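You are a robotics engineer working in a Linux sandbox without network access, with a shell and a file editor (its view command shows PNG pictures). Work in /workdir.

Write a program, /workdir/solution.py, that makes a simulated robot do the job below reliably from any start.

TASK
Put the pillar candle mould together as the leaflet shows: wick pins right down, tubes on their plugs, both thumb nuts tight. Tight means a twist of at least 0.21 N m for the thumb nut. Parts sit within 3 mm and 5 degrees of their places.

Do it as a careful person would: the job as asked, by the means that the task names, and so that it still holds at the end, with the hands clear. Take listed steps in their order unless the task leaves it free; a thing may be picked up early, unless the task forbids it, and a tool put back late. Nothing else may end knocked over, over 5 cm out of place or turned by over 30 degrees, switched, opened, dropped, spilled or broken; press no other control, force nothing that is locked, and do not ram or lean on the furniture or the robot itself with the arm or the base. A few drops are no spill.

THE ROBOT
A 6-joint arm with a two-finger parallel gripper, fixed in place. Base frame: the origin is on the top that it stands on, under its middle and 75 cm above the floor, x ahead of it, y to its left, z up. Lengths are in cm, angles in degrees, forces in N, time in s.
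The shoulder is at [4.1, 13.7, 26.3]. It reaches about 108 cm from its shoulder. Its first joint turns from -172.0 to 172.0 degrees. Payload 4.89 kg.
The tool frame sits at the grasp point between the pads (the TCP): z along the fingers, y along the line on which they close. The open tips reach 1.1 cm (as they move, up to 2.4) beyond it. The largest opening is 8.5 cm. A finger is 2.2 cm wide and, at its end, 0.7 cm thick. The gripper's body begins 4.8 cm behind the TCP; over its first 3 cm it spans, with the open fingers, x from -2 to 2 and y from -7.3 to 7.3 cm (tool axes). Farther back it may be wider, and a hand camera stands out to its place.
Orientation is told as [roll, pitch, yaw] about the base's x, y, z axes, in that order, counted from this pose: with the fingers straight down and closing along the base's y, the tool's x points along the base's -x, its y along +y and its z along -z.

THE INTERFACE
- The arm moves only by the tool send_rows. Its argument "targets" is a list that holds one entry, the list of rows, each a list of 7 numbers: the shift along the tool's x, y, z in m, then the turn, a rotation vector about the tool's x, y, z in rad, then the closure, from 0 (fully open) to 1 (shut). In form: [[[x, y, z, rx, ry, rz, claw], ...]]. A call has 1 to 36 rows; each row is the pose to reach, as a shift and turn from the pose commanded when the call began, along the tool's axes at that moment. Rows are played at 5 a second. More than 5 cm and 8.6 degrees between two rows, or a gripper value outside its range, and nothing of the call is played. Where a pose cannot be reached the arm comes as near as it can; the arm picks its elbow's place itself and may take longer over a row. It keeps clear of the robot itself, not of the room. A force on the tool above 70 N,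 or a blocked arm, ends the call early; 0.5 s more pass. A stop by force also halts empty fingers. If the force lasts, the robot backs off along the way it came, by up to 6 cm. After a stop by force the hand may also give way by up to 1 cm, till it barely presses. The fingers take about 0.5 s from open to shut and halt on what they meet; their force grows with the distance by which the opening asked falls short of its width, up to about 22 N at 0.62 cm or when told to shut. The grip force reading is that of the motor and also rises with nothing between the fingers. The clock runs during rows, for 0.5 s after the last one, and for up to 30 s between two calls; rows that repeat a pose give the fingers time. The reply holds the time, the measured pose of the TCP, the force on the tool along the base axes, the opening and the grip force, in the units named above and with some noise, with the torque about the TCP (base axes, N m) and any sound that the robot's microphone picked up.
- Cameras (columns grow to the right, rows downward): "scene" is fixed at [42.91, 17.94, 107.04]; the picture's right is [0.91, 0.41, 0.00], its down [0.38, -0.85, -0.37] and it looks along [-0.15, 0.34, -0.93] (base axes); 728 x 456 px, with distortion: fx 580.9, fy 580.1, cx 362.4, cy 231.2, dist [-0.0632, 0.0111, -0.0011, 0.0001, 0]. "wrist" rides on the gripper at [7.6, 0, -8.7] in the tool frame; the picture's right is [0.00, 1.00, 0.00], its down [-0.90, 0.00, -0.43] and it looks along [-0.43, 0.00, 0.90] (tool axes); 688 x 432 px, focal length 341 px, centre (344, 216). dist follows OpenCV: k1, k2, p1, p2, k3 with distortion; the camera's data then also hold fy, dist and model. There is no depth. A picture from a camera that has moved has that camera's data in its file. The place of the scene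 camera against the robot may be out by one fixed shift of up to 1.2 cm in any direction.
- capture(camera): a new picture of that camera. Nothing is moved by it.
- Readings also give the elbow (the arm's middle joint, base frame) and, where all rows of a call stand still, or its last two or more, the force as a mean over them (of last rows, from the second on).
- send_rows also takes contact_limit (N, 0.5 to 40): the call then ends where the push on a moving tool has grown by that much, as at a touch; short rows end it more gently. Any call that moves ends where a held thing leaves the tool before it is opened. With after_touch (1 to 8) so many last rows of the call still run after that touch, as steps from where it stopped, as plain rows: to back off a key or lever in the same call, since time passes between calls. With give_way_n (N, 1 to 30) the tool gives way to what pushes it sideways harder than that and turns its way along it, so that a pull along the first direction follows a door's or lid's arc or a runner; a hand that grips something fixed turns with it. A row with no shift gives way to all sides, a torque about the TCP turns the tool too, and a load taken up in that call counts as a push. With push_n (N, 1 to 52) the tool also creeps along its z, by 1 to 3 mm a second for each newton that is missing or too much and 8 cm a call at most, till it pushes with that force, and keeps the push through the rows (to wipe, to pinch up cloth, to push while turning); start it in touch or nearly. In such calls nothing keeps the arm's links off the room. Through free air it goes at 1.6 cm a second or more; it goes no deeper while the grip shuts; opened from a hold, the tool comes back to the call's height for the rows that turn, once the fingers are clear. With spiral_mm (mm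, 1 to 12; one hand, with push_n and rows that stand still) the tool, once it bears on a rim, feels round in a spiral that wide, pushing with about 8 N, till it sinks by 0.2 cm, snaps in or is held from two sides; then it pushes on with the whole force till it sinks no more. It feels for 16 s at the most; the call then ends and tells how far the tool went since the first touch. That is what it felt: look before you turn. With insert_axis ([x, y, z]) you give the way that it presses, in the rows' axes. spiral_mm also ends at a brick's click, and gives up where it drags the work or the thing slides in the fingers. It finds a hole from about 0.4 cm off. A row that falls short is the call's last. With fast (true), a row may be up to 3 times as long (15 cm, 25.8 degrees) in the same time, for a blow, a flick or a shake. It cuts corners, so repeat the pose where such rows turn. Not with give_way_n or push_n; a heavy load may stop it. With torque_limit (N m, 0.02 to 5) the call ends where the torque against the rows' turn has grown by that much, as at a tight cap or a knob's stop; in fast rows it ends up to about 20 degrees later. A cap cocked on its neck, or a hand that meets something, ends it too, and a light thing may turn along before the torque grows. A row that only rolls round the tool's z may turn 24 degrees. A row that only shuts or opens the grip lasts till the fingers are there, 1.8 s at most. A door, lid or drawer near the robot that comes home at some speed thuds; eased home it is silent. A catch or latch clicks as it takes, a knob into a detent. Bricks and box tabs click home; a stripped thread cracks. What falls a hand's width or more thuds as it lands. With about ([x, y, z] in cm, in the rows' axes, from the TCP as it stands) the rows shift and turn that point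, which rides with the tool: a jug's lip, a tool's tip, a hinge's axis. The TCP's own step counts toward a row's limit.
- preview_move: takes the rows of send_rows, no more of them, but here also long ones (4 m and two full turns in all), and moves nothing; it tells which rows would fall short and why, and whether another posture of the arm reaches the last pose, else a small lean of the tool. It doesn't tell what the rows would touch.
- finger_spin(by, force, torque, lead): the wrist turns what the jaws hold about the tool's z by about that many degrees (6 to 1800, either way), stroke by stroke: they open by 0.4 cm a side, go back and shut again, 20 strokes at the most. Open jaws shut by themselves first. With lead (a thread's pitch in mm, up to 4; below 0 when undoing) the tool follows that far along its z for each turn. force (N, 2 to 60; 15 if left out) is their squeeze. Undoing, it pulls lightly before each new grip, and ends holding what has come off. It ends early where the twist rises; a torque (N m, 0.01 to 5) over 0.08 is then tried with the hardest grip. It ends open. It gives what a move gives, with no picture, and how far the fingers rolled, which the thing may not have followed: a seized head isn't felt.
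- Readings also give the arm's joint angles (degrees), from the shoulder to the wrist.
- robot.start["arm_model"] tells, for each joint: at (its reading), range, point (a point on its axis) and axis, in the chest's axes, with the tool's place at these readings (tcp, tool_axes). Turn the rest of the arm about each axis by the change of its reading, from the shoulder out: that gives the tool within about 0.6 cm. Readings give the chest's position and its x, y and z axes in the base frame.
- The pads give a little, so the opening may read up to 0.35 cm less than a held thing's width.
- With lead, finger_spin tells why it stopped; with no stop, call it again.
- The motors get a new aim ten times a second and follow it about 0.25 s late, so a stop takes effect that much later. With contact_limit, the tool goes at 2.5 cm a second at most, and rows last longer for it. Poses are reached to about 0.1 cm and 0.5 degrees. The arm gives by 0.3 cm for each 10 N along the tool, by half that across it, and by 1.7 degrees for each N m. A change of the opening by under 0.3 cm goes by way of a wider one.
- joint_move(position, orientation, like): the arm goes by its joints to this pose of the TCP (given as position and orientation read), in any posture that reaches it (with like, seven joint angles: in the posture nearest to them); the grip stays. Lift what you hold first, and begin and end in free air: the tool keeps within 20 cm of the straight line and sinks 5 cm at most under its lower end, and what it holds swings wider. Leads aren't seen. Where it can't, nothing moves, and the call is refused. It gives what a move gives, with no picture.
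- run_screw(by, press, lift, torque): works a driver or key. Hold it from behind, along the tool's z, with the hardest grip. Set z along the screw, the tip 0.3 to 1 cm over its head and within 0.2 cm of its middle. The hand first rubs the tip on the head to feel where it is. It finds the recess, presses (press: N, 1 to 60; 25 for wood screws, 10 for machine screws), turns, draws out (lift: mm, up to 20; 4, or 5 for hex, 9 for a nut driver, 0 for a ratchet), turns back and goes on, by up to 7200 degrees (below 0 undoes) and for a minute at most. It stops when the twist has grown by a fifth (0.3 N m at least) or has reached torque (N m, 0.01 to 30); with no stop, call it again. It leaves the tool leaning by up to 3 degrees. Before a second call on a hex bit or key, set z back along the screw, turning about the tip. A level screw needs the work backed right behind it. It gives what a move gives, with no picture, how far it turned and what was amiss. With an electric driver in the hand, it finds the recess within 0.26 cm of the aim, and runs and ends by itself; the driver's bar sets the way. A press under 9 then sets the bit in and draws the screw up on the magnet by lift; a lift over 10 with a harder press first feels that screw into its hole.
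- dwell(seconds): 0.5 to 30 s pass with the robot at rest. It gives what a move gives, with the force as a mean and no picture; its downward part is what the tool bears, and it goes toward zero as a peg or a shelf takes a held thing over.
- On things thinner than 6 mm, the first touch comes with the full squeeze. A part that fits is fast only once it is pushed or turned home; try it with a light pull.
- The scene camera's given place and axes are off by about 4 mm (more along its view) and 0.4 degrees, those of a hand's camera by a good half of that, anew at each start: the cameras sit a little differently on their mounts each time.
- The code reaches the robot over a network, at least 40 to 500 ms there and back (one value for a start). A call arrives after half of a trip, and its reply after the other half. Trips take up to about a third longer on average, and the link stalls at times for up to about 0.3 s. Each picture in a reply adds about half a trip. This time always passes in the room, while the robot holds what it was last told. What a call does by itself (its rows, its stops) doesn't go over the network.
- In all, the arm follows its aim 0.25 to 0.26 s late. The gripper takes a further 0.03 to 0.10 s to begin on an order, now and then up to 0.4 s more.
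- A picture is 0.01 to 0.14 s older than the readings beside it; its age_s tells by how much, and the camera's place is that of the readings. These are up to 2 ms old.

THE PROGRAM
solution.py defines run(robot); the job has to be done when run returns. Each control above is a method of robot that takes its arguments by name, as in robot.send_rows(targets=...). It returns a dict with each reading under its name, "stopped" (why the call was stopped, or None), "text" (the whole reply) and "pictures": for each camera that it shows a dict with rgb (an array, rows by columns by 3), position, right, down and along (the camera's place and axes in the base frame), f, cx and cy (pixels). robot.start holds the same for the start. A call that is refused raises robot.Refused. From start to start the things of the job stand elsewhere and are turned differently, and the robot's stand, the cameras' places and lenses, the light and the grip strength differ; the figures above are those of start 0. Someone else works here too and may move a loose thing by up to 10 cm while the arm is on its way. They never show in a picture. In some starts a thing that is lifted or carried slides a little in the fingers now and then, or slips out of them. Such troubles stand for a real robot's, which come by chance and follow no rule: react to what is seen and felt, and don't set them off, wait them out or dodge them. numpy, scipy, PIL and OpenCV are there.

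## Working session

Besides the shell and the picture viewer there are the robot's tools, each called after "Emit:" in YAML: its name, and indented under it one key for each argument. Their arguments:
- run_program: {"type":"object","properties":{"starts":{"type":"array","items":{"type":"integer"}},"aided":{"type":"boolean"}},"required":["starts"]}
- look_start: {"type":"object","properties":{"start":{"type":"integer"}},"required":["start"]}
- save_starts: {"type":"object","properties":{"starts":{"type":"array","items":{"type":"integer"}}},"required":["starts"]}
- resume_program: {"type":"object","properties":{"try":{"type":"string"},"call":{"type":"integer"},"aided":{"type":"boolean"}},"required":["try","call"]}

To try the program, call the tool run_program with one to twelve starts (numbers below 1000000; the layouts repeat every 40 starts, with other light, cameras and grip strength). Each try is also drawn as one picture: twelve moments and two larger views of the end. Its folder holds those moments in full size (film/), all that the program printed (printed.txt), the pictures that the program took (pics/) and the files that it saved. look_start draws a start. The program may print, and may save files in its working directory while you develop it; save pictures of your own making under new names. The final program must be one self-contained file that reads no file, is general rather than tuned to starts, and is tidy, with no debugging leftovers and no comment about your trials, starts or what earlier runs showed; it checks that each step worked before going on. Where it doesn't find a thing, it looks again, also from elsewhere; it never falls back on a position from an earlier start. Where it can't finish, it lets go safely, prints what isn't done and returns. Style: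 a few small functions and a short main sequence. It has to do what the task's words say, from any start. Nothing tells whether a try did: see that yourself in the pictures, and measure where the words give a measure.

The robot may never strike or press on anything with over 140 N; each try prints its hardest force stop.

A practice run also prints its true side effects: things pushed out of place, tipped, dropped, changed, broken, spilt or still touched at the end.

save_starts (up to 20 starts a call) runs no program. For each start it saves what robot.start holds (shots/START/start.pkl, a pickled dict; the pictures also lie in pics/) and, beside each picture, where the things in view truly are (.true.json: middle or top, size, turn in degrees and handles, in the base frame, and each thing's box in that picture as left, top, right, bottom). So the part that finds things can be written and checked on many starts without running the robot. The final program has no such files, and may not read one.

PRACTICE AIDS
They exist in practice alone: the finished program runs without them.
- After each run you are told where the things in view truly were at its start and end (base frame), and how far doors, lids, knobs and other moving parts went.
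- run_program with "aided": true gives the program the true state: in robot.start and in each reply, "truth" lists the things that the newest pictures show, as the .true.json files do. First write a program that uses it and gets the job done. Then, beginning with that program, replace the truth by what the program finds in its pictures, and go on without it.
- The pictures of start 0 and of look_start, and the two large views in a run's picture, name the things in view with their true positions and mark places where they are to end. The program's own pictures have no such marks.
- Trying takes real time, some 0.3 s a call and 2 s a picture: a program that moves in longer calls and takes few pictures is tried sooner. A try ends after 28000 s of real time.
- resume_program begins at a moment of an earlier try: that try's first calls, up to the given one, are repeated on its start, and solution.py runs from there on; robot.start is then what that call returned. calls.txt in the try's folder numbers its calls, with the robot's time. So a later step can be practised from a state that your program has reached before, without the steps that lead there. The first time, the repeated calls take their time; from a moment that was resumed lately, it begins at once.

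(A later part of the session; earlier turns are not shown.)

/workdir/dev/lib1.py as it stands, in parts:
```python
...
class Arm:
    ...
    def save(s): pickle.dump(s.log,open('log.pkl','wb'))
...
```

```bash
cd /workdir && sed -n 930,1450p solution.py
```

```text
            beside = norm(centres[:, None, :2] - columns[:, :2], axis=2) - columns[:, 3]
            above = centres[:, None, 2] - columns[:, 2]
            to_columns = np.where((beside > 0) & (above > 0), np.hypot(beside, above),
                                  np.maximum(beside, above)).min(1)
            to_large = (self.read_map(room, centres) + slope * centres[:, 2]) / np.hypot(1, slope)
            return np.min([to_columns, to_large, centres[:, 2] + 1], axis=0) - spheres[:, 3]
        return distance

    def awkwardness(self, gap, skip=None):
        """A function that rates a tool pose by the room round hand and wrist, the reach and the turn to it."""
        clearance, here = self.clearance(skip), split_yaw(self.arm.T)[0]

        def rating(T):
            spheres = arm_spheres(T, gap)
            room = clearance(spheres, 0.5 if tilt(T @ DOWN) < 25 else 0.1)
            if room[spheres[:, 3] == WRIST_RADIUS].min() < 1.5:
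                return np.inf
            cramped = max(0, 1 - (room / np.clip(spheres[:, 3] * 1.3, 0.4, 3.0)).min())
            strained = max(0, 0.5 - min(posture(T)[2], posture(up(T, 5))[2]))
            return 8 * cramped ** 2 + 4 * strained + abs(split_yaw(T)[0] - here) / 120
        return rating

    def aim_at(self, target, distance, yaws=range(0, 360, 20), pitches=(15, 0, -15)):
        """Point the camera at a target from a place that is clear and in easy reach."""
        arm, clearance, here = self.arm, self.clearance(), split_yaw(self.arm.T)[0]
        back = DOWN @ pose(-carry_points(CAMERA, (0, 0, distance)))
        options = [((abs(roll) + abs(pitch - pitches[0])) / 15, flat(*target, yaw) @ pose(turn=(roll, pitch, 0)) @ back)
                   for yaw, pitch, roll in product(yaws, pitches, (0, -15, 15))]

        def rating(T):
            cramped = max(0, 2 - clearance(arm_spheres(T, FULL_GAP), 0.1).min())
            return 2 * cramped + 20 * max(0, 0.5 - posture(T)[2]) + abs(split_yaw(T)[0] - here) / 90
        arm.travel(best_option(options, rating, lambda T: arm.can_follow(arm.route(T, CRUISE))), CRUISE)

    def look_at(self, *aim):
        self.aim_at(*aim)
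        return self.look()

    def base_sightings(self):
        """Look over the bench from one place after another; yields what looks like the mould base."""
        arm = self.arm
        with suppress(Trouble):
            arm.swing_from_mast()
        bearing = bench_bearing(arm.robot.start["pictures"]["scene"])
        bearing = heading(arm.T[:3, 3] - SHOULDER) if bearing is None else bearing
        for shift, twist in ((0, 0), (0, 70), (18, -40), (-18, 40), (0, -90), (36, 0), (-30, 0)):
            spot = SHOULDER + 46 * direction(bearing + shift)
            with suppress(Trouble):
                arm.travel(raised(flat(*spot[:2], 0, bearing + twist) @ pose(turn=(0, 8, 0)) @ DOWN, 33), 27)
            for base in detect(self.look(), "base")[:1]:
                yield facing(base, base[:3, 3] - SHOULDER)

    def calibrate_on(self, base):
        """Calibrate the hand camera on the base; False if the pictures do not agree with it."""
        self.base, views = base, [self.view]
        self.note(self.view)
        for x, yaw, distance, pitch in ((-5, -72, 36, 22), (0, -108, 23, 3), (0, 72, 23, 3), (5, 108, 36, 22)):
            with suppress(Trouble):
                views.append(self.look_at(middle_of("base", base @ flat(x, 0, 1)), distance,
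                                          [heading(base[:, 0]) + yaw], [pitch]))
        guesses = [facing(T, base[:3, 0]) for view in views for T in detect(view, "base")]
        camera, self.base, match = best_fit(calibrate(views, T) for T in guesses)
        if match < 0.8 or len(views) < 3:
            return False
        for view in views:
            self.arm.camera = view.camera = camera
            self.note(view)
        return True

    def survey(self):
        """Find the base and see what stands on either side of it."""
        if not any(self.calibrate_on(base) for base in self.base_sightings()):
            raise Failure("the mould base was not found")
        for spot in self.SEARCH_SPOTS[1::-1]:
            self.scan((self.base @ flat(*spot))[:3, 3], 40)

    def scan(self, spot, distance=34):
        """See what lies round this spot of the bench, if the camera can get there."""
        with suppress(Trouble):
            self.note(self.look_at(spot * (1, 1, 0), distance))

    def find(self, kind):
        """The last known pose of such a part; if there is none, look round the bench for one."""
        while not self.loose[kind]:
            distance, spot = next(self.searches[kind], (None, None))
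            if spot is None:
                raise Failure(f"no {kind} was found")
            self.mislaid.add(kind)
            self.scan((self.base @ flat(*spot))[:3, 3], distance)
        return min(self.loose[kind], key=lambda T: (self.doubts(kind, T), fallen(T), apart(T, self.base)))

    def find_again(self, kind, guess):
        """The part's pose from a new picture, or None if it is no longer there."""
        for T in self.note(self.look())[kind]:
            if offset(kind, T, guess) < 2 and fallen(T) == fallen(guess):
                return self.range_pin(T) if kind == "pin" and fallen(T) else T
        return self.forget(kind, guess, missed=True)

    def range_pin(self, seen):
        """A fallen pin may lie on something: take its height from a second picture."""
        first, arm = self.view, self.arm
        aside = [(0, pose(side * 7 * seen[:3, 1]) @ up(arm.T, 2)) for side in (-1, 1)]
        arm.follow(best_option(aside, self.awkwardness(FULL_GAP), lambda T: arm.can_follow([T])))
        pin, match = triangulate_pin([first, self.look()], seen)
        if match < 0.3:
            return self.forget("pin", seen, missed=True)
        self.forget("pin", seen)
        self.loose["pin"].append(pin)
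        return pin

    def watch_base(self, x=0.0):
        """Look at the mould, whose base slides easily, and note where it stands now."""
        yaws = heading(self.base[:, 0]) + np.array([-130, -50, 50, 130])
        view = self.look_at(self.seat("pad", x / 2)[:3, 3], 28, yaws, (15, 25))
        guesses = [self.base] + [facing(T, self.base[:3, 0]) for T in detect(view, "base")]
        parts = [(kind, flat(at, 0, SEAT[kind])) for kind, at in STEPS[:len(self.fitted) + 1]]
        base, match = best_fit(fit_pose("base", view.beside([(kind, T @ seat) for kind, seat in parts]), T,
                                        (0.1, 0.1, 0, 0, 0, 0.5), (7, 4, 2.5, 1.5)) for T in guesses)
        self.base = base if match > 0.6 else self.base
        return view

    def inspect(self, kind, x, sunk=0.0):
        """Tells whether this part shows in its place."""
        view = self.watch_base(x)
        if kind == "pin":
            return False
        seat = up(self.seat(kind, x), -sunk)
        spread = (0.1, 0.1, 0.1, 0, 0, 0) if kind in ROUND else (0.1, 0.1, 0.2, 0.1, 1, 0.5)
        T, match = fit_pose(kind, view, seat, spread, (4, 2.5, 2))
        return match > 0.45 and apart(T, seat) < 0.3 and tilt(T) < 2


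# ---------------------------------------------------------------- picking up

def grips(kind, rest):
    """Ways to hold a part that rests tilted by this angle: drawback, and tool pose in its frame.

    A fallen part is best taken at a slant, so that the hand can turn it towards upright."""
    _, width, height = SIZE[kind]
    if kind in FLAT:
        turns = list(product((0, 180), (0, 0.25, -0.25), range(-12, 13, 6)))
        plain = product(range(-35, 36, 7), (0, -2, 2, -3.5, 3.5, -5, 5, -7, 7))
        righting = [(0, 120, 9.3), (1, 126, 9.3)]
    else:
        turns = list(product(range(0, 360, 15), [0], [0]))
        plain = product(range(-21, 22, 7), [0])
        righting = [(abs(lean - 45) / 7, rest - lean, 0) for lean in (38, 45, 52)]
    ways = [(abs(lean) / 7 + (shift / 3) ** 2 + 4, rest + lean, shift) for lean, shift in plain]
    if rest:
        ways = [(cost, side * slant, side * shift) for cost, slant, shift in ways + righting for side in (-1, 1)]
    for (cost, slant, shift), (yaw, aside, roll) in product(ways, turns):
        depth = BITE[kind] + HOLD[kind] - height + width / 2 * abs(np.radians(roll))
        yield (cost + abs(aside) + abs(roll) / 1.2,
               flat(shift, aside, HOLD[kind], 0) @ pose(turn=(roll, 0, 0)) @ flat(0, 0, 0, yaw * (kind not in FLAT))
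               @ pose(turn=(0, slant, 0)) @ DOWN @ flat(0, 0, depth - tip_reach(width), yaw * (kind in FLAT)))


def tip_height(T, width):
    """How low the fingertips come as they close on a thing of this width."""
    tips = [box_corners((-1.1, 1.1), (-gap / 2 - 0.7, gap / 2 + 0.7), (tip_reach(gap),))
            for gap in (width, width + JAW_PLAY)]
    return carry_points(T, np.vstack(tips))[:, 2].min()


def off_ground(T, width, ground):
    """A grasp, lifted between its jaws as far as keeps the fingertips above this height."""
    way = (0, 0, 1) - T[2, 1] * T[:3, 1]
    return pose(way / way[2] * max(0, ground + TIP_GAP - tip_height(T, width))) @ T


def takes_hold(kind, part, grasp):
    """Whether both fingertips come far enough down the part's sides."""
    _, width, height = SIZE[kind]
    tips = carry_points(inv(part) @ grasp, box_corners((-1.1, 1.1), (-width / 2, width / 2), [tip_reach(width)]))
    if abs(part[2, 2]) < 0.6:
        depths = 0.18 * width - tips[:, :2] @ part[2, :2]
    else:
        depths = tips[:, 2] if part[2, 2] < 0 else (RIM_TOP if kind == "plate" else height) - tips[:, 2]
        depths -= BITE[kind] / 3.3
    return depths.reshape(2, 2).max(0).min() > 0


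def meets_studs(grip):
    """Whether a hand that holds the pad like this would touch a stud on the way down to its seat."""
    hand = hand_spheres(up(grip, SEAT["pad"] + 1), SIZE["pad"][1])
    studs = box_corners(STUDS, [0], np.linspace(SEAT["pad"], STUD_TOP, 12))
    return (norm(hand[:, None, :3] - studs, axis=2) < hand[:, 3:] + SIZE["stud"][0] / 2).any()


def way_out(kind, part, grasp, rating):
    """Stations that lift a part, first drawing it from under the robot's mounting plate."""
    columns, lifted = columns_of(kind, part), up(grasp, 3)
    shifts = [length * direction(yaw) for length in range(25) for yaw in range(0, 360, 30)]
    options = [(norm(shift) / 2, pose(shift) @ lifted) for shift in shifts
               if (beside_mount(columns[:, :3] + shift) > columns[:, 3] + 1.2).all()]
    return [up(grasp, 2.5), best_option(options, rating, np.any) if options[0][0] else lifted]


def approach(arm, grasp):
    """Stations to the place above a grasp from which the part is looked at."""
    hover = raised(grasp, grasp[2, 3] + 7.5)
    if apart(arm.T, hover) < 3 and norm(turn_of(inv(arm.T) @ hover)) < 20:
        return [hover]
    return arm.route(hover, CRUISE)


def choose_grasp(bench, kind, part):
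    """The best grasp that the arm can reach, and the stations that lift the part from there."""
    arm, width = bench.arm, SIZE[kind][1]
    awkwardness = bench.awkwardness(width + JAW_PLAY, skip=part)
    inward = pose(-0.4 * direction(heading(part[:3, 3] - SHOULDER)))
    ends = [part, part @ overturn(kind)] if fallen(part) and kind in ("pin", "tube") else [part]
    options = [(drawback, end @ grip) for drawback, grip in grips(kind, 90 * int(tilt(part) / 90 + 4 / 9))
               for end in ends]
    heights = carry_points(part, corners_of(kind))[:, 2].clip(0)
    grounds = np.arange(heights.min(), heights.max(), 0.6) if kind == "pin" and fallen(part) else [0]
    options = [(drawback + ground + 8 * abs(T[2, 1]) * (kind not in FLAT), off_ground(T, width, ground))
               for drawback, T in options if T[2, 2] < -0.4 for ground in grounds]

    def rating(T):
        return awkwardness(T) + 2.5 * (kind == "pad" and not fallen(part) and meets_studs(inv(part) @ T))

    def feasible(T):
        lift = way_out(kind, part, T, awkwardness)
        return arm.can_follow([*approach(arm, inward @ T), inward @ T, T, *lift, raised(lift[-1], CRUISE)])
    grasp = best_option([option for option in options if takes_hold(kind, part, option[1])], rating, feasible)
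    return grasp, way_out(kind, part, grasp, awkwardness)


def locate(bench, kind):
    """Go to a loose part and look at it closely; returns its pose."""
    for _ in range(8):
        guess = bench.find(kind)
        if fallen(guess):
            bench.aim_at(middle_of(kind, guess), 24, range(0, 360, 20), (25, 10, -5))
        else:
            bench.arm.follow(*approach(bench.arm, choose_grasp(bench, kind, guess)[0]))
        seen = bench.find_again(kind, guess)
        if seen is not None:
            return seen
    raise Trouble(f"the {kind} was never where it had been seen")


def pick(bench, kind, part):
    """Take hold of a part, lift it, and see that it has come along."""
    arm, width = bench.arm, SIZE[kind][1]
    grasp, lift = choose_grasp(bench, kind, part)
    arm.claw = claw_for(width + JAW_PLAY)
    arm.follow(*approach(arm, grasp), up(grasp, BITE[kind] + 1))
    if not arm.feel(up(grasp, 0.15)):
        grasp = up(arm.T, TIP_GAP + tip_reach(width) - tip_reach(width + JAW_PLAY))
        if not takes_hold(kind, part, grasp):
            raise Trouble(f"the fingers met something on the way to the {kind}")
    arm.settle(grasp, within=(0.09, 0.09, np.clip(tip_height(grasp, width) - 0.08, 0.04, 0.2)))
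    if kind == "pin" and fallen(part):
        arm.lower_to(up(grasp, -TIP_GAP), 2.0)
    arm.shut_on(width)
    arm.held, arm.taken_from = square_in_hand(kind, inv(arm.T) @ part), part
    bench.forget(kind, part, missed=not holds(arm, kind))
    check_held(arm, kind)
    arm.follow(*lift)
    if see_in_hand(bench, kind) > BITE[kind] / 3:
        raise Trouble(f"the {kind} slid in the fingers")


def square_in_hand(kind, held):
    """The part as the jaws centre it, its y turned to point along the line on which they close."""
    if kind in ("pin", "tube") and inv(held)[2, 3] < SIZE[kind][2] / 2:
        held = held @ overturn(kind)
    across = DOWN @ held
    slant, roll = heading((across[2, 2], across[0, 2])), -np.degrees(np.arcsin(across[1, 2]))
    return DOWN @ pose(across[:3, 3] * (1, 0, 1), (0, slant, 0)) @ pose(turn=(roll * (kind in FLAT), 0, 0))


def holds(arm, kind):
    width = SIZE[kind][1]
    return arm.held is not None and abs(arm.gap - width) < min(0.5, 0.6 * width)


def check_held(arm, kind):
    if not holds(arm, kind):
        raise Trouble(f"the {kind} is not in the fingers")


def see_in_hand(bench, kind):
    """Measure where the part sits in the fingers; returns how far it has slid."""
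    arm, before = bench.arm, bench.arm.held
    check_held(arm, kind)
    arm.held = pose_in_hand(bench.look(), kind, before)
    return apart(arm.held, before)


def let_go(arm):
    """Open the fingers a little if they are shut, and lift the hand clear."""
    if arm.claw == 1.0:
        arm.set_gap(min(arm.gap + JAW_PLAY, FULL_GAP))
    arm.held = None
    arm.follow(up(arm.T, np.clip(CRUISE - arm.T[2, 3], 0, 4)), raised(arm.T, CRUISE))
    arm.claw = 0.0


def lay_down(bench, kind):
    """Lower the held part on a bare patch of the bench, as nearly upright as the grip allows.

    A pad or plate that has been turned over is set down sloping, one end on the bench."""
    arm, slant = bench.arm, turn_of(DOWN @ bench.arm.held)[1]
    halfway, most = (abs(slant) - 80, 130) if kind in FLAT else (90, 90 + MOST_SLANT)
    rest = 0 if abs(slant) < MOST_SLANT and kind != "pin" else halfway if abs(slant) < most else 180
    resting = pose(turn=(0, np.copysign(rest, slant), 0))
    resting = up(resting, -carry_points(resting, corners_of(kind))[:, 2].min())
    room = ndimage.distance_transform_edt(ndimage.binary_closing(bench.green) & ~bench.wooden & ~bench.covered(1.0))
    spots = bench.cells[::5, ::5][room[::5, ::5] > 6]
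    places = [flat(*spot, yaw) @ resting for spot in spots for yaw in range(0, 360, 30)]
    options = [(apart(T, arm.T) / 30 + max(0, 6 - bench.read_map(room, carry_points(T, corners_of(kind))).min()), T)
               for T in places]
    awkwardness = bench.awkwardness(SIZE[kind][1] + JAW_PLAY)
    onward = [grip for drawback, grip in grips(kind, rest * (rest >= 90))
              if drawback == 0 and (resting @ grip)[2, 2] < -0.4 and abs((resting @ grip)[2, 1]) < 0.01][:4]

    def next_grasp(T):
        return min((T @ grip for grip in onward), key=awkwardness, default=T @ inv(arm.held))

    def stations(T):
        return arm.route(up(T, 5) @ inv(arm.held), STUD_TOP + 2 + (T @ inv(arm.held))[2, 3] + SIZE[kind][2])
    place = best_option(options, lambda T: awkwardness(T @ inv(arm.held)) + awkwardness(next_grasp(T)),
                        lambda T: arm.can_follow(stations(T)) and arm.can_follow(arm.route(next_grasp(T), CRUISE)))
    arm.follow(*stations(place))
    if arm.feel(up(place, 0.3 * (rest % 90 == 0)) @ inv(arm.held), 2.5) and rest % 90 == 0:
        arm.lower_to(place @ inv(arm.held), 2.0)
    let_go(arm)
    bench.scan(middle_of(kind, place), 30)


def fetch(bench, kind):
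    """Get a part into the fingers. One that has fallen over is first stood up, unless it is a pin."""
    for _ in range(5):
        part = locate(bench, kind)
        pick(bench, kind, part)
        if not fallen(part) or kind == "pin" and tilt(DOWN @ bench.arm.held) < MOST_SLANT:
            return
        lay_down(bench, kind)
    raise Trouble(f"the {kind} could not be turned upright")


# ---------------------------------------------------------------- fitting

def is_over(arm, seat):
    return arm.held is not None and norm((arm.T @ arm.held - seat)[:2, 3]) < 1


def insert(bench, kind, seat, mouth):
    """Bring the held part to a seat that it begins to enter this far above."""
    arm, awkwardness = bench.arm, bench.awkwardness(SIZE[kind][1] + JAW_PLAY)

    def stations(T):
        above = up(T, STUD_TOP + 1 + BITE[kind] - T[2, 3]) @ inv(arm.held)
        return [arm.T] if is_over(arm, T) else arm.route(above, above[2, 3])
    turns = [(0, seat @ flat(0, 0, 0, yaw)) for yaw in range(0, 360, 180 if kind in FLAT else 15)]
    seat = best_option(turns, lambda T: awkwardness(T @ inv(arm.held)),
                       lambda T: arm.can_follow([*stations(T), T @ inv(arm.held)]))
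    arm.follow(*stations(seat))
    left = min(mouth, (arm.T @ arm.held - seat)[2, 3])
    guides = [(x, 0, 0) for x in (STUDS if kind in FLAT else (0,))]
    for attempt in range(10):
        see_in_hand(bench, kind)
        shift = PLAY[kind] * np.sqrt(attempt / 2) * direction(137.5 * attempt)
        aim = pose(shift) @ up(seat, left + 0.4) @ inv(arm.held)
        if arm.feel(aim, 2.5):
            arm.settle(aim, carry_points(arm.held, guides), (*[max(0.05, PLAY[kind] / 3)] * 2, 0.15))
        left = arm.lower_to(seat @ inv(arm.held), PUSH[kind], beyond=BITE[kind])
        check_held(arm, kind)
        if left < SHORT[kind]:
            return let_go(arm)
        arm.feel(up(arm.T, 0.5 + max(0, mouth - left) * (kind not in FLAT)), 10)
        left = min(left, mouth) if kind in FLAT else mouth
    raise Trouble(f"the {kind} does not go down")


def press_home(bench, kind, x, sunk=0.0):
    """Press lightly on a part in its place; returns how far it stands proud, below 0 if it is missing."""
    arm, gap = bench.arm, PRESS_GAP[kind]
    top = up(bench.seat(kind, x), max(SIZE[kind][2], RIM_TOP) + tip_reach(gap) - sunk)
    place = min((top @ flat(0, 0, 0, yaw) @ DOWN for yaw in (0, 180)), key=bench.awkwardness(gap))
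    arm.claw = claw_for(gap)
    arm.travel(raised(up(place, 2), CRUISE), CRUISE)
    if arm.feel(up(place, 0.5), 3.0):
        arm.lower_to(place, PUSH[kind])
    proud = (arm.T - place)[2, 3]
    arm.follow(raised(up(place, 2), CRUISE))
    arm.claw = 0.0
    return proud


def put_back(bench, kind):
    """Set the held part down where it was taken from, or else on a bare patch, or else right here."""
    arm = bench.arm
    with suppress(Trouble):
        if holds(arm, kind) and not fallen(arm.taken_from) and not bench.on_mould(arm.taken_from[:3, 3]):
            insert(bench, kind, arm.taken_from, 2.0)
    with suppress(Trouble):
        if holds(arm, kind):
            lay_down(bench, kind)
    if arm.held is not None and arm.gap > 0.15:
        arm.feel(up(arm.T, -arm.T[2, 3]), 3.0)


def recover(bench, kind, seat):
    """After a mishap, free the hand and look round; tells whether the part was left at its seat."""
    arm, spots = bench.arm, [bench.arm.T]
    stuck = holds(arm, kind) and is_over(arm, seat) and not arm.feel(raised(arm.T, 24), 6)
    if not stuck:
        put_back(bench, kind)
    at_seat = is_over(arm, seat)
    if arm.held is not None:
        bench.mislaid.add(kind)
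        spots = glide(arm.T, flat(*arm.taken_from[:3, 3]) @ DOWN, step=25, swing=720)
    let_go(arm)
    for spot in spots:
        bench.scan(spot[:3, 3])
    bench.watch_base()
    return at_seat


def height_error(bench, kind, x, sunk=0.0):
    """How far a part stands above its place, by sight or else by touch; below 0 if it is missing."""
    return 0.0 if bench.inspect(kind, x, sunk) else press_home(bench, kind, x, sunk)


def fit_part(bench, kind, x):
    """Fetch a part and put it in its place; if it gets away or sits badly, take it up again."""
    proud = -np.inf
    for _ in range(12):
        seat, at_seat = bench.seat(kind, x), True
        try:
            if proud > 0:
                pick(bench, kind, up(seat, proud))
            else:
                fetch(bench, kind)
            insert(bench, kind, seat, MOUTH[kind] - SEAT[kind])
        except Trouble as trouble:
            print(f"Trying again: {trouble}.")
            at_seat = recover(bench, kind, seat)
        proud = height_error(bench, kind, x) if at_seat else -np.inf
        if abs(proud) < 0.3:
            return bench.fitted.append((kind, x))
    raise Trouble(f"the {kind} could not be fitted")


# ---------------------------------------------------------------- the thumb nuts

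def over_nut(bench, x, sunk):
    """The tool pose for turning a nut that has sunk this far, the fingertips above the plate's rim."""
    reach = SIZE["nut"][2] - NUT_BITE + tip_reach(SIZE["nut"][1]) - min(sunk, NUT_TRAVEL)
    return flat(*up(bench.seat("nut", x), reach)[:3, 3], split_yaw(bench.arm.T)[0]) @ DOWN


def spin(bench, x, sunk, by):
    """Turn a nut on; returns how far it has sunk and whether it has come tight."""
    arm, place = bench.arm, over_nut(bench, x, sunk)
    arm.feel(place)
    arm.settle(place, within=(0.07, 0.07, 0.07))
    reply = arm.read(arm.robot.finger_spin(by=float(by), force=15, torque=TIGHT_NM, lead=10 * PITCH))
    return sunk + reply["fingers rolled"] / 360 * PITCH, "torque asked" in (reply["stopped"] or "")


def turn_nut(bench, x, sunk, goal):
    """Turn a nut till it has sunk to the goal or is tight; tells whether it is tight."""
    arm, tight = bench.arm, False
    arm.claw = claw_for(SIZE["nut"][1] + JAW_PLAY)
    arm.travel(up(over_nut(bench, x, sunk), 2), CRUISE)
    for _ in range(8):
        by = (goal - sunk) / PITCH * 360
        if by > 45 and not tight:
            sunk, tight = spin(bench, x, sunk, min(by, 1000))
    let_go(arm)
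    return tight


def tighten_nuts(bench):
    """Run both nuts nearly down first: one tightened alone would tip the plate over its tube."""
    for x in STUDS:
        turn_nut(bench, x, 0.0, NUT_TRAVEL - NUT_SLACK)
        bench.watch_base(x)
    for x in STUDS[::-1] * 2:
        if not turn_nut(bench, x, NUT_TRAVEL - NUT_SLACK / 2, 2 * NUT_TRAVEL):
            raise Trouble("a thumb nut did not come tight")
        if abs(height_error(bench, "nut", x, NUT_TRAVEL)) > 0.3:
            raise Trouble("a thumb nut is stuck above the plate")


def run(robot):
    bench = Bench(Arm(robot))
    try:
        bench.survey()
        for kind, x in STEPS:
            fit_part(bench, kind, x)
        tighten_nuts(bench)
        print("The mould is together and both thumb nuts are tight.")
    except (Trouble, Failure, robot.Refused) as reason:
        left = ", ".join(kind for kind, _ in STEPS[len(bench.fitted):]) or "none"
        print(f"Stopped: {reason}. Parts not fitted: {left}. The thumb nuts are not tight.")
    with suppress(Trouble, robot.Refused):
        let_go(bench.arm)
        bench.arm.follow(raised(bench.arm.T, CRUISE + 11))
```

Emit:
run_program:
  starts: [80,81,82,83,84,85,86,87,88,89,90,91]

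```text
start 80: the program ran to its end; ended at 901 s after 345 calls; force stops 0; side effects: none; picture: runs/041_start80/film.png
truly, at the start (base frame, cm): red sealing pad middle [2.0, 36.5, 1.9], turned 134.0 degrees; blue pouring plate middle [-15.5, 32.3, 1.7], turned -10.0 degrees; wick pin middle [47.5, 68.8, 6.1], turned 43.0 degrees; mould tube middle [45.8, 60.5, 3.8], turned 116.0 degrees; wick pin middle [44.1, 72.4, 6.1], turned 43.0 degrees; mould tube middle [32.7, 50.8, 3.8], turned 124.0 degrees; wick pin middle [40.7, 76.1, 6.1], turned 43.0 degrees; mould tube middle [33.7, 80.6, 3.8], turned 75.0 degrees; thumb nut middle [10.8, 59.1, 0.9], turned 108.0 degrees; thumb nut middle [17.3, 65.6, 0.9], turned -169.0 degrees
truly, at the end (base frame, cm): red sealing pad middle [18.9, 51.0, 2.9], turned 45.0 degrees; blue pouring plate middle [18.8, 51.0, 10.9], turned 45.0 degrees; wick pin middle [23.4, 55.6, 6.1], turned 46.0 degrees; mould tube middle [18.9, 51.0, 6.5], turned 99.0 degrees; wick pin middle [14.7, 46.7, 6.1], turned -15.0 degrees; mould tube middle [14.5, 46.6, 6.5], turned 124.0 degrees; wick pin middle [19.1, 51.0, 6.1], turned 45.0 degrees; mould tube middle [23.2, 55.3, 6.5], turned 60.0 degrees; thumb nut middle [11.6, 43.8, 11.6], turned 91.0 degrees; thumb nut middle [26.0, 58.2, 11.6], turned 128.0 degrees; mould base middle [18.8, 51.0, 6.2], turned 45.0 degrees; plate rest middle [-1.4, 33.2, 0.6], turned 44.0 degrees; leaflet middle [-1.9, 69.4, 13.3], turned 48.0 degrees
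The mould is together and both thumb nuts are tight.

start 81: the program ran to its end; ended at 933 s after 318 calls; force stops 0; side effects: none; picture: runs/041_start81/film.png
truly, at the start (base frame, cm): red sealing pad middle [3.1, 36.3, 1.9], turned 157.0 degrees; blue pouring plate middle [-0.6, 27.5, 1.9], turned 157.0 degrees; wick pin middle [52.3, 65.5, 6.1], turned 32.0 degrees; mould tube middle [37.6, 48.7, 3.8], turned -101.0 degrees; wick pin middle [49.7, 69.8, 6.1], turned 32.0 degrees; mould tube middle [39.4, 63.7, 3.8], turned 22.0 degrees; wick pin middle [47.0, 74.0, 6.1], turned 32.0 degrees; mould tube middle [32.5, 75.8, 3.8], turned -41.0 degrees; thumb nut middle [14.5, 62.6, 0.9], turned 125.0 degrees; thumb nut middle [27.8, 70.4, 0.9], turned -121.0 degrees; mould base middle [19.0, 51.2, 6.2], turned 45.0 degrees; plate rest middle [1.2, 31.9, 0.6], turned 67.0 degrees; leaflet middle [-3.5, 68.4, 13.3], turned 41.0 degrees
truly, at the end (base frame, cm): red sealing pad middle [18.8, 50.8, 2.9], turned -135.0 degrees; blue pouring plate middle [18.8, 50.9, 10.9], turned -135.0 degrees; wick pin middle [23.2, 55.2, 6.1], turned 45.0 degrees; mould tube middle [14.5, 46.5, 6.6], turned -101.0 degrees; wick pin middle [14.7, 46.5, 6.1], turned 105.0 degrees; mould tube middle [18.8, 50.8, 6.5], turned 37.0 degrees; wick pin middle [18.6, 50.7, 6.1], turned 29.0 degrees; mould tube middle [23.2, 55.1, 6.5], turned -27.0 degrees; thumb nut middle [11.6, 43.7, 11.7], turned 129.0 degrees; thumb nut middle [26.1, 58.0, 11.6], turned 112.0 degrees; mould base middle [18.8, 50.8, 6.2], turned 45.0 degrees; leaflet middle [-3.5, 68.4, 13.3], turned 41.0 degrees; plate rest middle [1.2, 31.9, 0.6], turned 67.0 degrees
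The mould is together and both thumb nuts are tight.

start 82: the program ran to its end; ended at 984 s after 347 calls; force stops 0; side effects: none; picture: runs/041_start82/film.png
truly, at the start (base frame, cm): red sealing pad middle [40.0, -27.1, 1.4], turned 107.0 degrees; blue pouring plate middle [32.4, -3.2, 1.7], turned -11.0 degrees; wick pin middle [34.6, -73.1, 6.1], turned -106.0 degrees; mould tube middle [20.1, -57.4, 3.8], turned -57.0 degrees; wick pin middle [39.4, -74.5, 6.1], turned -106.0 degrees; mould tube middle [21.0, -65.1, 3.8], turned -34.0 degrees; wick pin middle [44.2, -75.9, 6.1], turned -106.0 degrees; mould tube middle [31.1, -58.3, 3.8], turned -25.0 degrees; thumb nut middle [40.5, -48.1, 0.9], turned 150.0 degrees; thumb nut middle [39.7, -63.0, 0.9], turned 79.0 degrees; leaflet middle [58.2, -39.6, 13.3], turned -90.0 degrees; mould base middle [27.8, -39.6, 6.2], turned -90.0 degrees; plate rest middle [29.2, -14.0, 0.6], turned -78.0 degrees
truly, at the end (base frame, cm): red sealing pad middle [27.8, -39.3, 2.9], turned 90.0 degrees; blue pouring plate middle [27.8, -39.3, 10.9], turned 90.0 degrees; wick pin middle [27.8, -33.3, 6.1], turned -31.0 degrees; mould tube middle [27.8, -39.2, 6.5], turned -58.0 degrees; wick pin middle [27.6, -39.4, 6.1], turned -107.0 degrees; mould tube middle [27.8, -45.4, 6.5], turned -18.0 degrees; wick pin middle [27.7, -45.7, 6.1], turned -105.0 degrees; mould tube middle [27.8, -33.0, 6.5], turned -25.0 degrees; thumb nut middle [27.8, -29.0, 11.6], turned 67.0 degrees; thumb nut middle [27.7, -49.4, 11.6], turned 14.0 degrees; mould base middle [27.7, -39.2, 6.2], turned -90.0 degrees; plate rest middle [29.2, -14.0, 0.6], turned -78.0 degrees; leaflet middle [58.2, -39.6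, 13.3], turned -90.0 degrees
The mould is together and both thumb nuts are tight.

start 83: the program ran to its end; ended at 880 s after 345 calls; force stops 0; side effects: none; picture: runs/041_start83/film.png
truly, at the start (base frame, cm): red sealing pad middle [39.8, -31.9, 1.5], turned 95.0 degrees; blue pouring plate middle [25.3, -4.2, 0.7], turned -72.0 degrees; wick pin middle [21.2, -76.8, 6.1], turned -89.0 degrees; mould tube middle [24.5, -65.8, 3.8], turned -26.0 degrees; wick pin middle [26.2, -76.7, 6.1], turned -89.0 degrees; mould tube middle [32.3, -62.1, 3.8], turned -61.0 degrees; wick pin middle [31.2, -76.6, 6.1], turned -89.0 degrees; mould tube middle [43.4, -74.2, 3.8], turned 173.0 degrees; thumb nut middle [40.7, -51.4, 0.9], turned 52.0 degrees; thumb nut middle [40.8, -62.4, 0.9], turned 91.0 degrees; leaflet middle [55.5, -48.6, 13.3], turned -90.0 degrees; mould base middle [27.8, -44.6, 6.2], turned -90.0 degrees; plate rest middle [31.4, -18.7, 0.6], turned -85.0 degrees; pin block middle [26.3, -76.6, 1.3], turned -89.0 degrees
truly, at the end (base frame, cm): red sealing pad middle [27.8, -44.5, 2.9], turned -90.0 degrees; blue pouring plate middle [27.9, -44.5, 10.9], turned -90.0 degrees; wick pin middle [27.8, -50.4, 6.1], turned -75.0 degrees; mould tube middle [27.8, -44.5, 6.5], turned -14.0 degrees; wick pin middle [27.7, -38.1, 6.1], turned -150.0 degrees; mould tube middle [27.8, -38.4, 6.5], turned -60.0 degrees; wick pin middle [27.8, -44.2, 6.1], turned -90.0 degrees; mould tube middle [27.8, -50.7, 6.5], turned -172.0 degrees; thumb nut middle [27.7, -34.3, 11.6], turned 28.0 degrees; thumb nut middle [27.8, -54.7, 11.6], turned 38.0 degrees; mould base middle [27.8, -44.5, 6.2], turned -90.0 degrees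; leaflet middle [55.5, -48.6, 13.3], turned -90.0 degrees; plate rest middle [31.4, -18.7, 0.6], turned -85.0 degrees
The mould is together and both thumb nuts are tight.

start 84: the program ran to its end; ended at 937 s after 351 calls; force stops 0; side effects: none; picture: runs/041_start84/film.png
truly, at the start (base frame, cm): red sealing pad middle [19.0, -25.3, 1.9], turned -6.0 degrees; blue pouring plate middle [29.0, -6.9, 0.7], turned -39.0 degrees; wick pin middle [10.4, -77.9, 6.1], turned -75.0 degrees; mould tube middle [7.8, -50.9, 3.8], turned -15.0 degrees; wick pin middle [15.2, -76.6, 6.1], turned -75.0 degrees; mould tube middle [27.9, -62.7, 3.8], turned 154.0 degrees; wick pin middle [20.0, -75.3, 6.1], turned -75.0 degrees; mould tube middle [32.4, -74.2, 3.8], turned -31.0 degrees; thumb nut middle [32.8, -41.8, 0.9], turned -86.0 degrees; thumb nut middle [35.5, -49.6, 0.9], turned -131.0 degrees; leaflet middle [53.0, -44.4, 13.3], turned -90.0 degrees; mould base middle [22.8, -44.6, 6.2], turned -90.0 degrees
truly, at the end (base frame, cm): red sealing pad middle [22.7, -44.4, 2.9], turned -90.0 degrees; blue pouring plate middle [22.8, -44.4, 10.9], turned -90.0 degrees; wick pin middle [22.7, -50.3, 6.1], turned -75.0 degrees; mould tube middle [22.8, -38.2, 6.5], turned -16.0 degrees; wick pin middle [22.6, -44.6, 6.1], turned -76.0 degrees; mould tube middle [22.7, -44.3, 6.5], turned 124.0 degrees; wick pin middle [22.6, -38.0, 6.1], turned -151.0 degrees; mould tube middle [22.7, -50.5, 6.5], turned -46.0 degrees; thumb nut middle [22.8, -34.2, 11.6], turned -104.0 degrees; thumb nut middle [22.6, -54.6, 11.6], turned 166.0 degrees; mould base middle [22.7, -44.4, 6.2], turned -91.0 degrees; plate rest middle [19.5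, -20.8, 0.6], turned -97.0 degrees; leaflet middle [53.0, -44.4, 13.3], turned -90.0 degrees
The mould is together and both thumb nuts are tight.

start 85: the program ran to its end; ended at 902 s after 319 calls; force stops 0; side effects: none; picture: runs/041_start85/film.png
truly, at the start (base frame, cm): red sealing pad middle [24.6, -27.7, 1.9], turned 8.0 degrees; blue pouring plate middle [29.0, -10.4, 1.4], turned 73.0 degrees; wick pin middle [27.0, -86.5, 6.1], turned -79.0 degrees; mould tube middle [12.1, -68.3, 3.8], turned 108.0 degrees; wick pin middle [31.9, -85.5, 6.1], turned -79.0 degrees; mould tube middle [20.0, -72.0, 3.8], turned 3.0 degrees; wick pin middle [36.8, -84.5, 6.1], turned -79.0 degrees; mould tube middle [31.1, -67.6, 3.8], turned 98.0 degrees; thumb nut middle [33.7, -43.3, 0.9], turned -158.0 degrees; thumb nut middle [38.3, -64.3, 0.9], turned 127.0 degrees; mould base middle [22.8, -49.6, 6.2], turned -90.0 degrees
truly, at the end (base frame, cm): red sealing pad middle [22.8, -49.5, 2.9], turned -90.0 degrees; blue pouring plate middle [22.8, -49.5, 10.9], turned 90.0 degrees; wick pin middle [22.7, -49.7, 6.1], turned -76.0 degrees; mould tube middle [22.8, -49.5, 6.5], turned 137.0 degrees; wick pin middle [22.8, -43.5, 6.1], turned -30.0 degrees; mould tube middle [22.8, -55.7, 6.5], turned 17.0 degrees; wick pin middle [22.7, -55.9, 6.1], turned -75.0 degrees; mould tube middle [22.9, -43.3, 6.5], turned 98.0 degrees; thumb nut middle [22.8, -39.3, 11.6], turned 175.0 degrees; thumb nut middle [22.7, -59.7, 11.6], turned 69.0 degrees; mould base middle [22.7, -49.5, 6.2], turned -90.0 degrees; plate rest middle [23.9, -23.1, 0.6], turned -82.0 degrees; leaflet middle [53.2, -49.6, 13.3], turned -90.0 degrees
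The mould is together and both thumb nuts are tight.

start 86: the program ran to its end; ended at 927 s after 345 calls; force stops 0; side effects: none; picture: runs/041_start86/film.png
truly, at the start (base frame, cm): red sealing pad middle [28.1, -28.8, 1.9], turned 1.0 degrees; blue pouring plate middle [39.7, -13.7, 1.5], turned 177.0 degrees; wick pin middle [28.6, -87.5, 6.1], turned -75.0 degrees; mould tube middle [21.1, -71.5, 3.8], turned -124.0 degrees; wick pin middle [33.5, -86.2, 6.1], turned -75.0 degrees; mould tube middle [29.5, -68.5, 3.8], turned 36.0 degrees; wick pin middle [38.3, -84.8, 6.1], turned -75.0 degrees; mould tube middle [36.3, -76.9, 3.8], turned 10.0 degrees; thumb nut middle [41.2, -40.5, 0.9], turned -21.0 degrees; thumb nut middle [40.1, -62.7, 0.9], turned -7.0 degrees; mould base middle [27.8, -49.6, 6.2], turned -90.0 degrees
truly, at the end (base frame, cm): red sealing pad middle [27.7, -49.5, 2.9], turned -89.0 degrees; blue pouring plate middle [27.8, -49.4, 10.9], turned -89.0 degrees; wick pin middle [28.0, -55.8, 6.1], turned -89.0 degrees; mould tube middle [27.7, -49.5, 6.5], turned -108.0 degrees; wick pin middle [27.6, -49.6, 6.1], turned -74.0 degrees; mould tube middle [27.7, -43.3, 6.5], turned 37.0 degrees; wick pin middle [27.9, -43.4, 6.1], turned -29.0 degrees; mould tube middle [27.9, -55.7, 6.5], turned 26.0 degrees; thumb nut middle [27.7, -39.2, 11.6], turned -48.0 degrees; thumb nut middle [27.9, -59.6, 11.6], turned -59.0 degrees; mould base middle [27.8, -49.4, 6.2], turned -89.0 degrees; plate rest middle [28.0, -24.1, 0.6], turned -89.0 degrees; leaflet middle [56.2, -49.8, 13.3], turned -91.0 degrees
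Trying again: the pin slid in the fingers.
The mould is together and both thumb nuts are tight.

start 87: the program ran to its end; ended at 913 s after 338 calls; force stops 0; side effects: none; picture: runs/041_start87/film.png
truly, at the start (base frame, cm): red sealing pad middle [22.0, -25.0, 1.9], turned -6.0 degrees; blue pouring plate middle [22.9, -15.5, 1.9], turned -6.0 degrees; mould tube middle [4.2, -59.4, 3.8], turned -168.0 degrees; mould tube middle [28.0, -74.6, 3.8], turned -9.0 degrees; mould tube middle [36.3, -76.4, 3.8], turned 52.0 degrees; thumb nut middle [37.2, -52.3, 0.9], turned 73.0 degrees; thumb nut middle [34.0, -66.5, 0.9], turned 162.0 degrees; plate rest middle [22.5, -20.2, 0.6], turned -96.0 degrees; leaflet middle [53.2, -49.6, 13.3], turned -90.0 degrees
truly, at the end (base frame, cm): red sealing pad middle [22.9, -49.5, 2.9], turned -90.0 degrees; blue pouring plate middle [23.0, -49.5, 10.9], turned -90.0 degrees; wick pin middle [22.7, -55.5, 6.1], turned -90.0 degrees; mould tube middle [23.0, -43.3, 6.5], turned 170.0 degrees; wick pin middle [22.7, -49.5, 6.1], turned -90.0 degrees; mould tube middle [23.0, -49.5, 6.5], turned -24.0 degrees; wick pin middle [23.1, -43.4, 6.1], turned -30.0 degrees; mould tube middle [22.9, -55.6, 6.5], turned 37.0 degrees; thumb nut middle [23.0, -39.3, 11.6], turned 11.0 degrees; thumb nut middle [22.9, -59.7, 11.6], turned 111.0 degrees; mould base middle [22.9, -49.5, 6.2], turned -90.0 degrees; leaflet middle [53.2, -49.6, 13.3], turned -90.0 degrees; plate rest middle [22.5, -20.3, 0.6], turned -96.0 degrees
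The mould is together and both thumb nuts are tight.

start 88: the program ran to its end; ended at 1024 s after 365 calls; force stops 0; side effects: none; picture: runs/041_start88/film.png
truly, at the start (base frame, cm): red sealing pad middle [6.3, 36.1, 1.9], turned 129.0 degrees; blue pouring plate middle [-15.0, 32.0, 0.7], turned -16.0 degrees; wick pin middle [42.6, 80.4, 6.1], turned 61.0 degrees; mould tube middle [41.0, 61.7, 3.8], turned 146.0 degrees; wick pin middle [38.2, 82.8, 6.1], turned 61.0 degrees; mould tube middle [27.7, 67.2, 3.8], turned 44.0 degrees; wick pin middle [33.8, 85.2, 6.1], turned 61.0 degrees; mould tube middle [37.5, 68.8, 3.8], turned -86.0 degrees; thumb nut middle [14.1, 58.6, 0.9], turned 38.0 degrees; thumb nut middle [17.7, 64.6, 0.9], turned -138.0 degrees; mould base middle [19.0, 51.2, 6.2], turned 45.0 degrees
truly, at the end (base frame, cm): red sealing pad middle [18.9, 51.0, 2.9], turned 45.0 degrees; blue pouring plate middle [18.9, 51.1, 10.9], turned 45.0 degrees; wick pin middle [23.4, 55.5, 6.1], turned 60.0 degrees; mould tube middle [18.8, 51.0, 6.5], turned -169.0 degrees; wick pin middle [14.4, 46.4, 6.1], turned -15.0 degrees; mould tube middle [14.4, 46.5, 6.5], turned 44.0 degrees; wick pin middle [19.0, 51.2, 6.1], turned 60.0 degrees; mould tube middle [23.2, 55.4, 6.5], turned -71.0 degrees; thumb nut middle [11.6, 43.7, 11.6], turned 15.0 degrees; thumb nut middle [26.0, 58.2, 11.6], turned 161.0 degrees; mould base middle [18.8, 51.0, 6.2], turned 45.0 degrees; plate rest middle [2.8, 33.3, 0.6], turned 39.0 degrees; leaflet middle [1.0, 73.7, 13.3], turned 50.0 degrees
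The mould is together and both thumb nuts are tight.

start 89: the program ran to its end; ended at 968 s after 377 calls; force stops 0; side effects: none; picture: runs/041_start89/film.png
truly, at the start (base frame, cm): red sealing pad middle [35.2, -31.6, 1.5], turned -72.0 degrees; blue pouring plate middle [34.4, -9.7, 1.4], turned 13.0 degrees; wick pin middle [8.5, -75.7, 6.1], turned -125.0 degrees; mould tube middle [9.8, -66.3, 3.8], turned -125.0 degrees; wick pin middle [12.5, -78.6, 6.1], turned -125.0 degrees; mould tube middle [22.8, -65.3, 3.8], turned -29.0 degrees; wick pin middle [16.6, -81.5, 6.1], turned -125.0 degrees; mould tube middle [35.1, -71.4, 3.8], turned -158.0 degrees; thumb nut middle [35.3, -52.0, 0.9], turned 151.0 degrees; thumb nut middle [31.2, -57.5, 0.9], turned -111.0 degrees
truly, at the end (base frame, cm): red sealing pad middle [22.9, -44.3, 2.9], turned -90.0 degrees; blue pouring plate middle [22.9, -44.3, 10.9], turned 90.0 degrees; wick pin middle [22.8, -37.9, 6.1], turned -168.0 degrees; mould tube middle [23.0, -44.3, 6.5], turned -110.0 degrees; wick pin middle [22.6, -44.3, 6.1], turned -120.0 degrees; mould tube middle [22.9, -38.1, 6.5], turned -29.0 degrees; wick pin middle [22.7, -50.4, 6.1], turned -59.0 degrees; mould tube middle [22.9, -50.6, 6.5], turned -143.0 degrees; thumb nut middle [22.8, -34.2, 11.6], turned 118.0 degrees; thumb nut middle [22.9, -54.6, 11.6], turned 155.0 degrees; mould base middle [22.8, -44.4, 6.2], turned -90.0 degrees; plate rest middle [26.0, -17.8, 0.6], turned -91.0 degrees; leaflet middle [53.2, -44.6, 13.3], turned -90.0 degrees
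Trying again: the pin slid in the fingers.
Trying again: the arm did not get there (stopped in row 9: the held thing left the tool; the commanded pose is now the measured one).
The mould is together and both thumb nuts are tight.

start 90: the program ran to its end; ended at 991 s after 371 calls; force stops 0; side effects: none; picture: runs/041_start90/film.png
truly, at the start (base frame, cm): red sealing pad middle [20.2, -31.1, 1.6], turned 175.0 degrees; blue pouring plate middle [25.8, -10.4, 1.9], turned 25.0 degrees; wick pin middle [10.4, -79.6, 6.1], turned -98.0 degrees; mould tube middle [4.7, -71.4, 3.8], turned -5.0 degrees; wick pin middle [15.4, -80.3, 6.1], turned -98.0 degrees; mould tube middle [13.0, -63.4, 3.8], turned -89.0 degrees; wick pin middle [20.3, -81.0, 6.1], turned -98.0 degrees; mould tube middle [32.6, -68.3, 3.8], turned 11.0 degrees; thumb nut middle [37.4, -51.9, 0.9], turned 38.0 degrees; thumb nut middle [33.8, -58.6, 0.9], turned -170.0 degrees; mould base middle [22.8, -49.6, 6.2], turned -90.0 degrees; plate rest middle [20.7, -20.2, 0.6], turned -71.0 degrees; leaflet middle [53.2, -49.6, 13.3], turned -90.0 degrees
truly, at the end (base frame, cm): red sealing pad middle [22.8, -49.4, 2.9], turned 90.0 degrees; blue pouring plate middle [22.8, -49.4, 10.9], turned 90.0 degrees; wick pin middle [22.8, -55.9, 6.1], turned -105.0 degrees; mould tube middle [22.8, -55.6, 6.5], turned 10.0 degrees; wick pin middle [22.7, -49.4, 6.1], turned -115.0 degrees; mould tube middle [22.7, -43.3, 6.6], turned -89.0 degrees; wick pin middle [22.7, -43.2, 6.1], turned -150.0 degrees; mould tube middle [22.8, -49.5, 6.5], turned 26.0 degrees; thumb nut middle [22.8, -59.6, 11.6], turned -33.0 degrees; thumb nut middle [22.7, -39.2,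 11.6], turned -169.0 degrees; mould base middle [22.7, -49.4, 6.2], turned -90.0 degrees; plate rest middle [20.7, -20.2, 0.6], turned -71.0 degrees; leaflet middle [53.2, -49.6, 13.3], turned -90.0 degrees
Trying again: the arm did not get there (stopped in row 4: the held thing left the tool; the commanded pose is now the measured one).
The mould is together and both thumb nuts are tight.

start 91: the program ran to its end; ended at 973 s after 382 calls; force stops 0; side effects: none; picture: runs/041_start91/film.png
truly, at the start (base frame, cm): red sealing pad middle [25.5, -25.5, 1.9], turned 5.0 degrees; blue pouring plate middle [23.9, -2.3, 0.7], turned -77.0 degrees; wick pin middle [20.1, -74.1, 6.1], turned -86.0 degrees; mould tube middle [11.9, -68.1, 3.8], turned -48.0 degrees; wick pin middle [25.1, -73.8, 6.1], turned -86.0 degrees; mould tube middle [19.2, -63.5, 3.8], turned 14.0 degrees; wick pin middle [30.1, -73.4, 6.1], turned -86.0 degrees; mould tube middle [28.3, -62.7, 3.8], turned 42.0 degrees; thumb nut middle [35.1, -44.4, 0.9], turned -159.0 degrees; thumb nut middle [36.2, -56.1, 0.9], turned -99.0 degrees; mould base middle [22.8, -44.6, 6.2], turned -90.0 degrees; pin block middle [25.2, -73.7, 1.3], turned -86.0 degrees
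truly, at the end (base frame, cm): red sealing pad middle [22.8, -44.5, 2.9], turned -90.0 degrees; blue pouring plate middle [22.8, -44.4, 10.9], turned -90.0 degrees; wick pin middle [22.8, -44.7, 6.1], turned -90.0 degrees; mould tube middle [22.8, -50.6, 6.5], turned -34.0 degrees; wick pin middle [22.8, -38.3, 6.1], turned -150.0 degrees; mould tube middle [22.8, -44.5, 6.5], turned 44.0 degrees; wick pin middle [22.6, -50.9, 6.1], turned -90.0 degrees; mould tube middle [22.9, -38.3, 6.5], turned 42.0 degrees; thumb nut middle [22.8, -34.3, 11.6], turned 179.0 degrees; thumb nut middle [22.7, -54.7, 11.6], turned -158.0 degrees; mould base middle [22.8, -44.5, 6.2], turned -90.0 degrees; leaflet middle [50.3, -37.8, 13.3], turned -92.0 degrees; plate rest middle [25.1, -20.9, 0.6], turned -85.0 degrees; pin block middle [25.2, -73.8, 1.3], turned -86.0 degrees
Trying again: the nut is not in the fingers.
The mould is together and both thumb nuts are tight.
```

```bash
cd /workdir && ls runs/041_start91 && head -5 runs/041_start91/calls.txt && grep -n "finger_spin" runs/041_start91/calls.txt | cut -c1-400 && ls runs/041_start91/film | head -20
```

```text
calls.txt
film
film.png
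pics
printed.txt
solution.py
1 4.3 s send_rows
2 4.5 s capture
3 6.8 s preview_move
4 11.9 s send_rows
5 12.1 s capture
331:331 637.8 s finger_spin
333:333 698.8 s finger_spin
341:341 769.9 s finger_spin
343:343 834.9 s finger_spin
351:351 881.2 s finger_spin
359:359 918.6 s finger_spin
368:368 941.5 s finger_spin
376:376 963.6 s finger_spin
00_0s.png
01_33s.png
02_72s.png
03_108s.png
04_144s.png
05_180s.png
06_264s.png
07_329s.png
08_412s.png
09_511s.png
10_835s.png
11_973s.png
```

View /workdir/runs/041_start91/film.png

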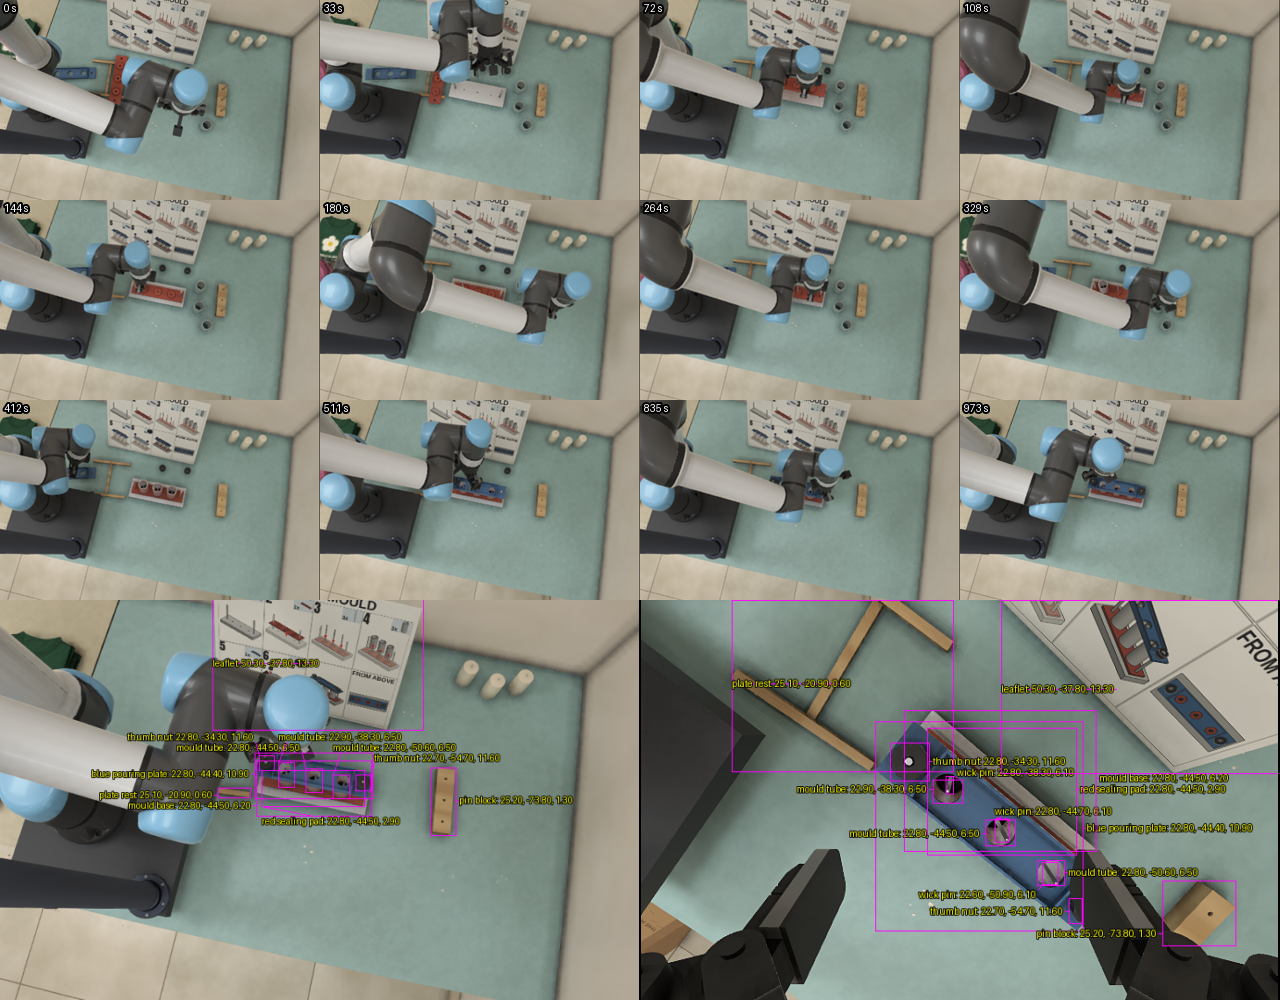

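```bash
cd /workdir && ls runs/041_start91/pics | tail -5 && ls runs/041_start91/pics | wc -l && python - <<'E'
from PIL import Image, ImageDraw
import glob
W,H=516,324
M=Image.new('RGB',(W*3,H*4))
for i,s in enumerate(range(80,92)):
    f=sorted(glob.glob(f'runs/041_start{s}/pics/*wrist.png'))[-1]
    im=Image.open(f).convert('RGB').resize((W,H)); ImageDraw.Draw(im).text((4,4),f'{s} {f.split("/")[-1]}',fill='yellow')
    M.paste(im,(i%3*W,i//3*H))
M.save('v_end041.png')
E
```

```text
410_wrist.png
420_wrist.json
420_wrist.png
428_wrist.json
428_wrist.png
118
```

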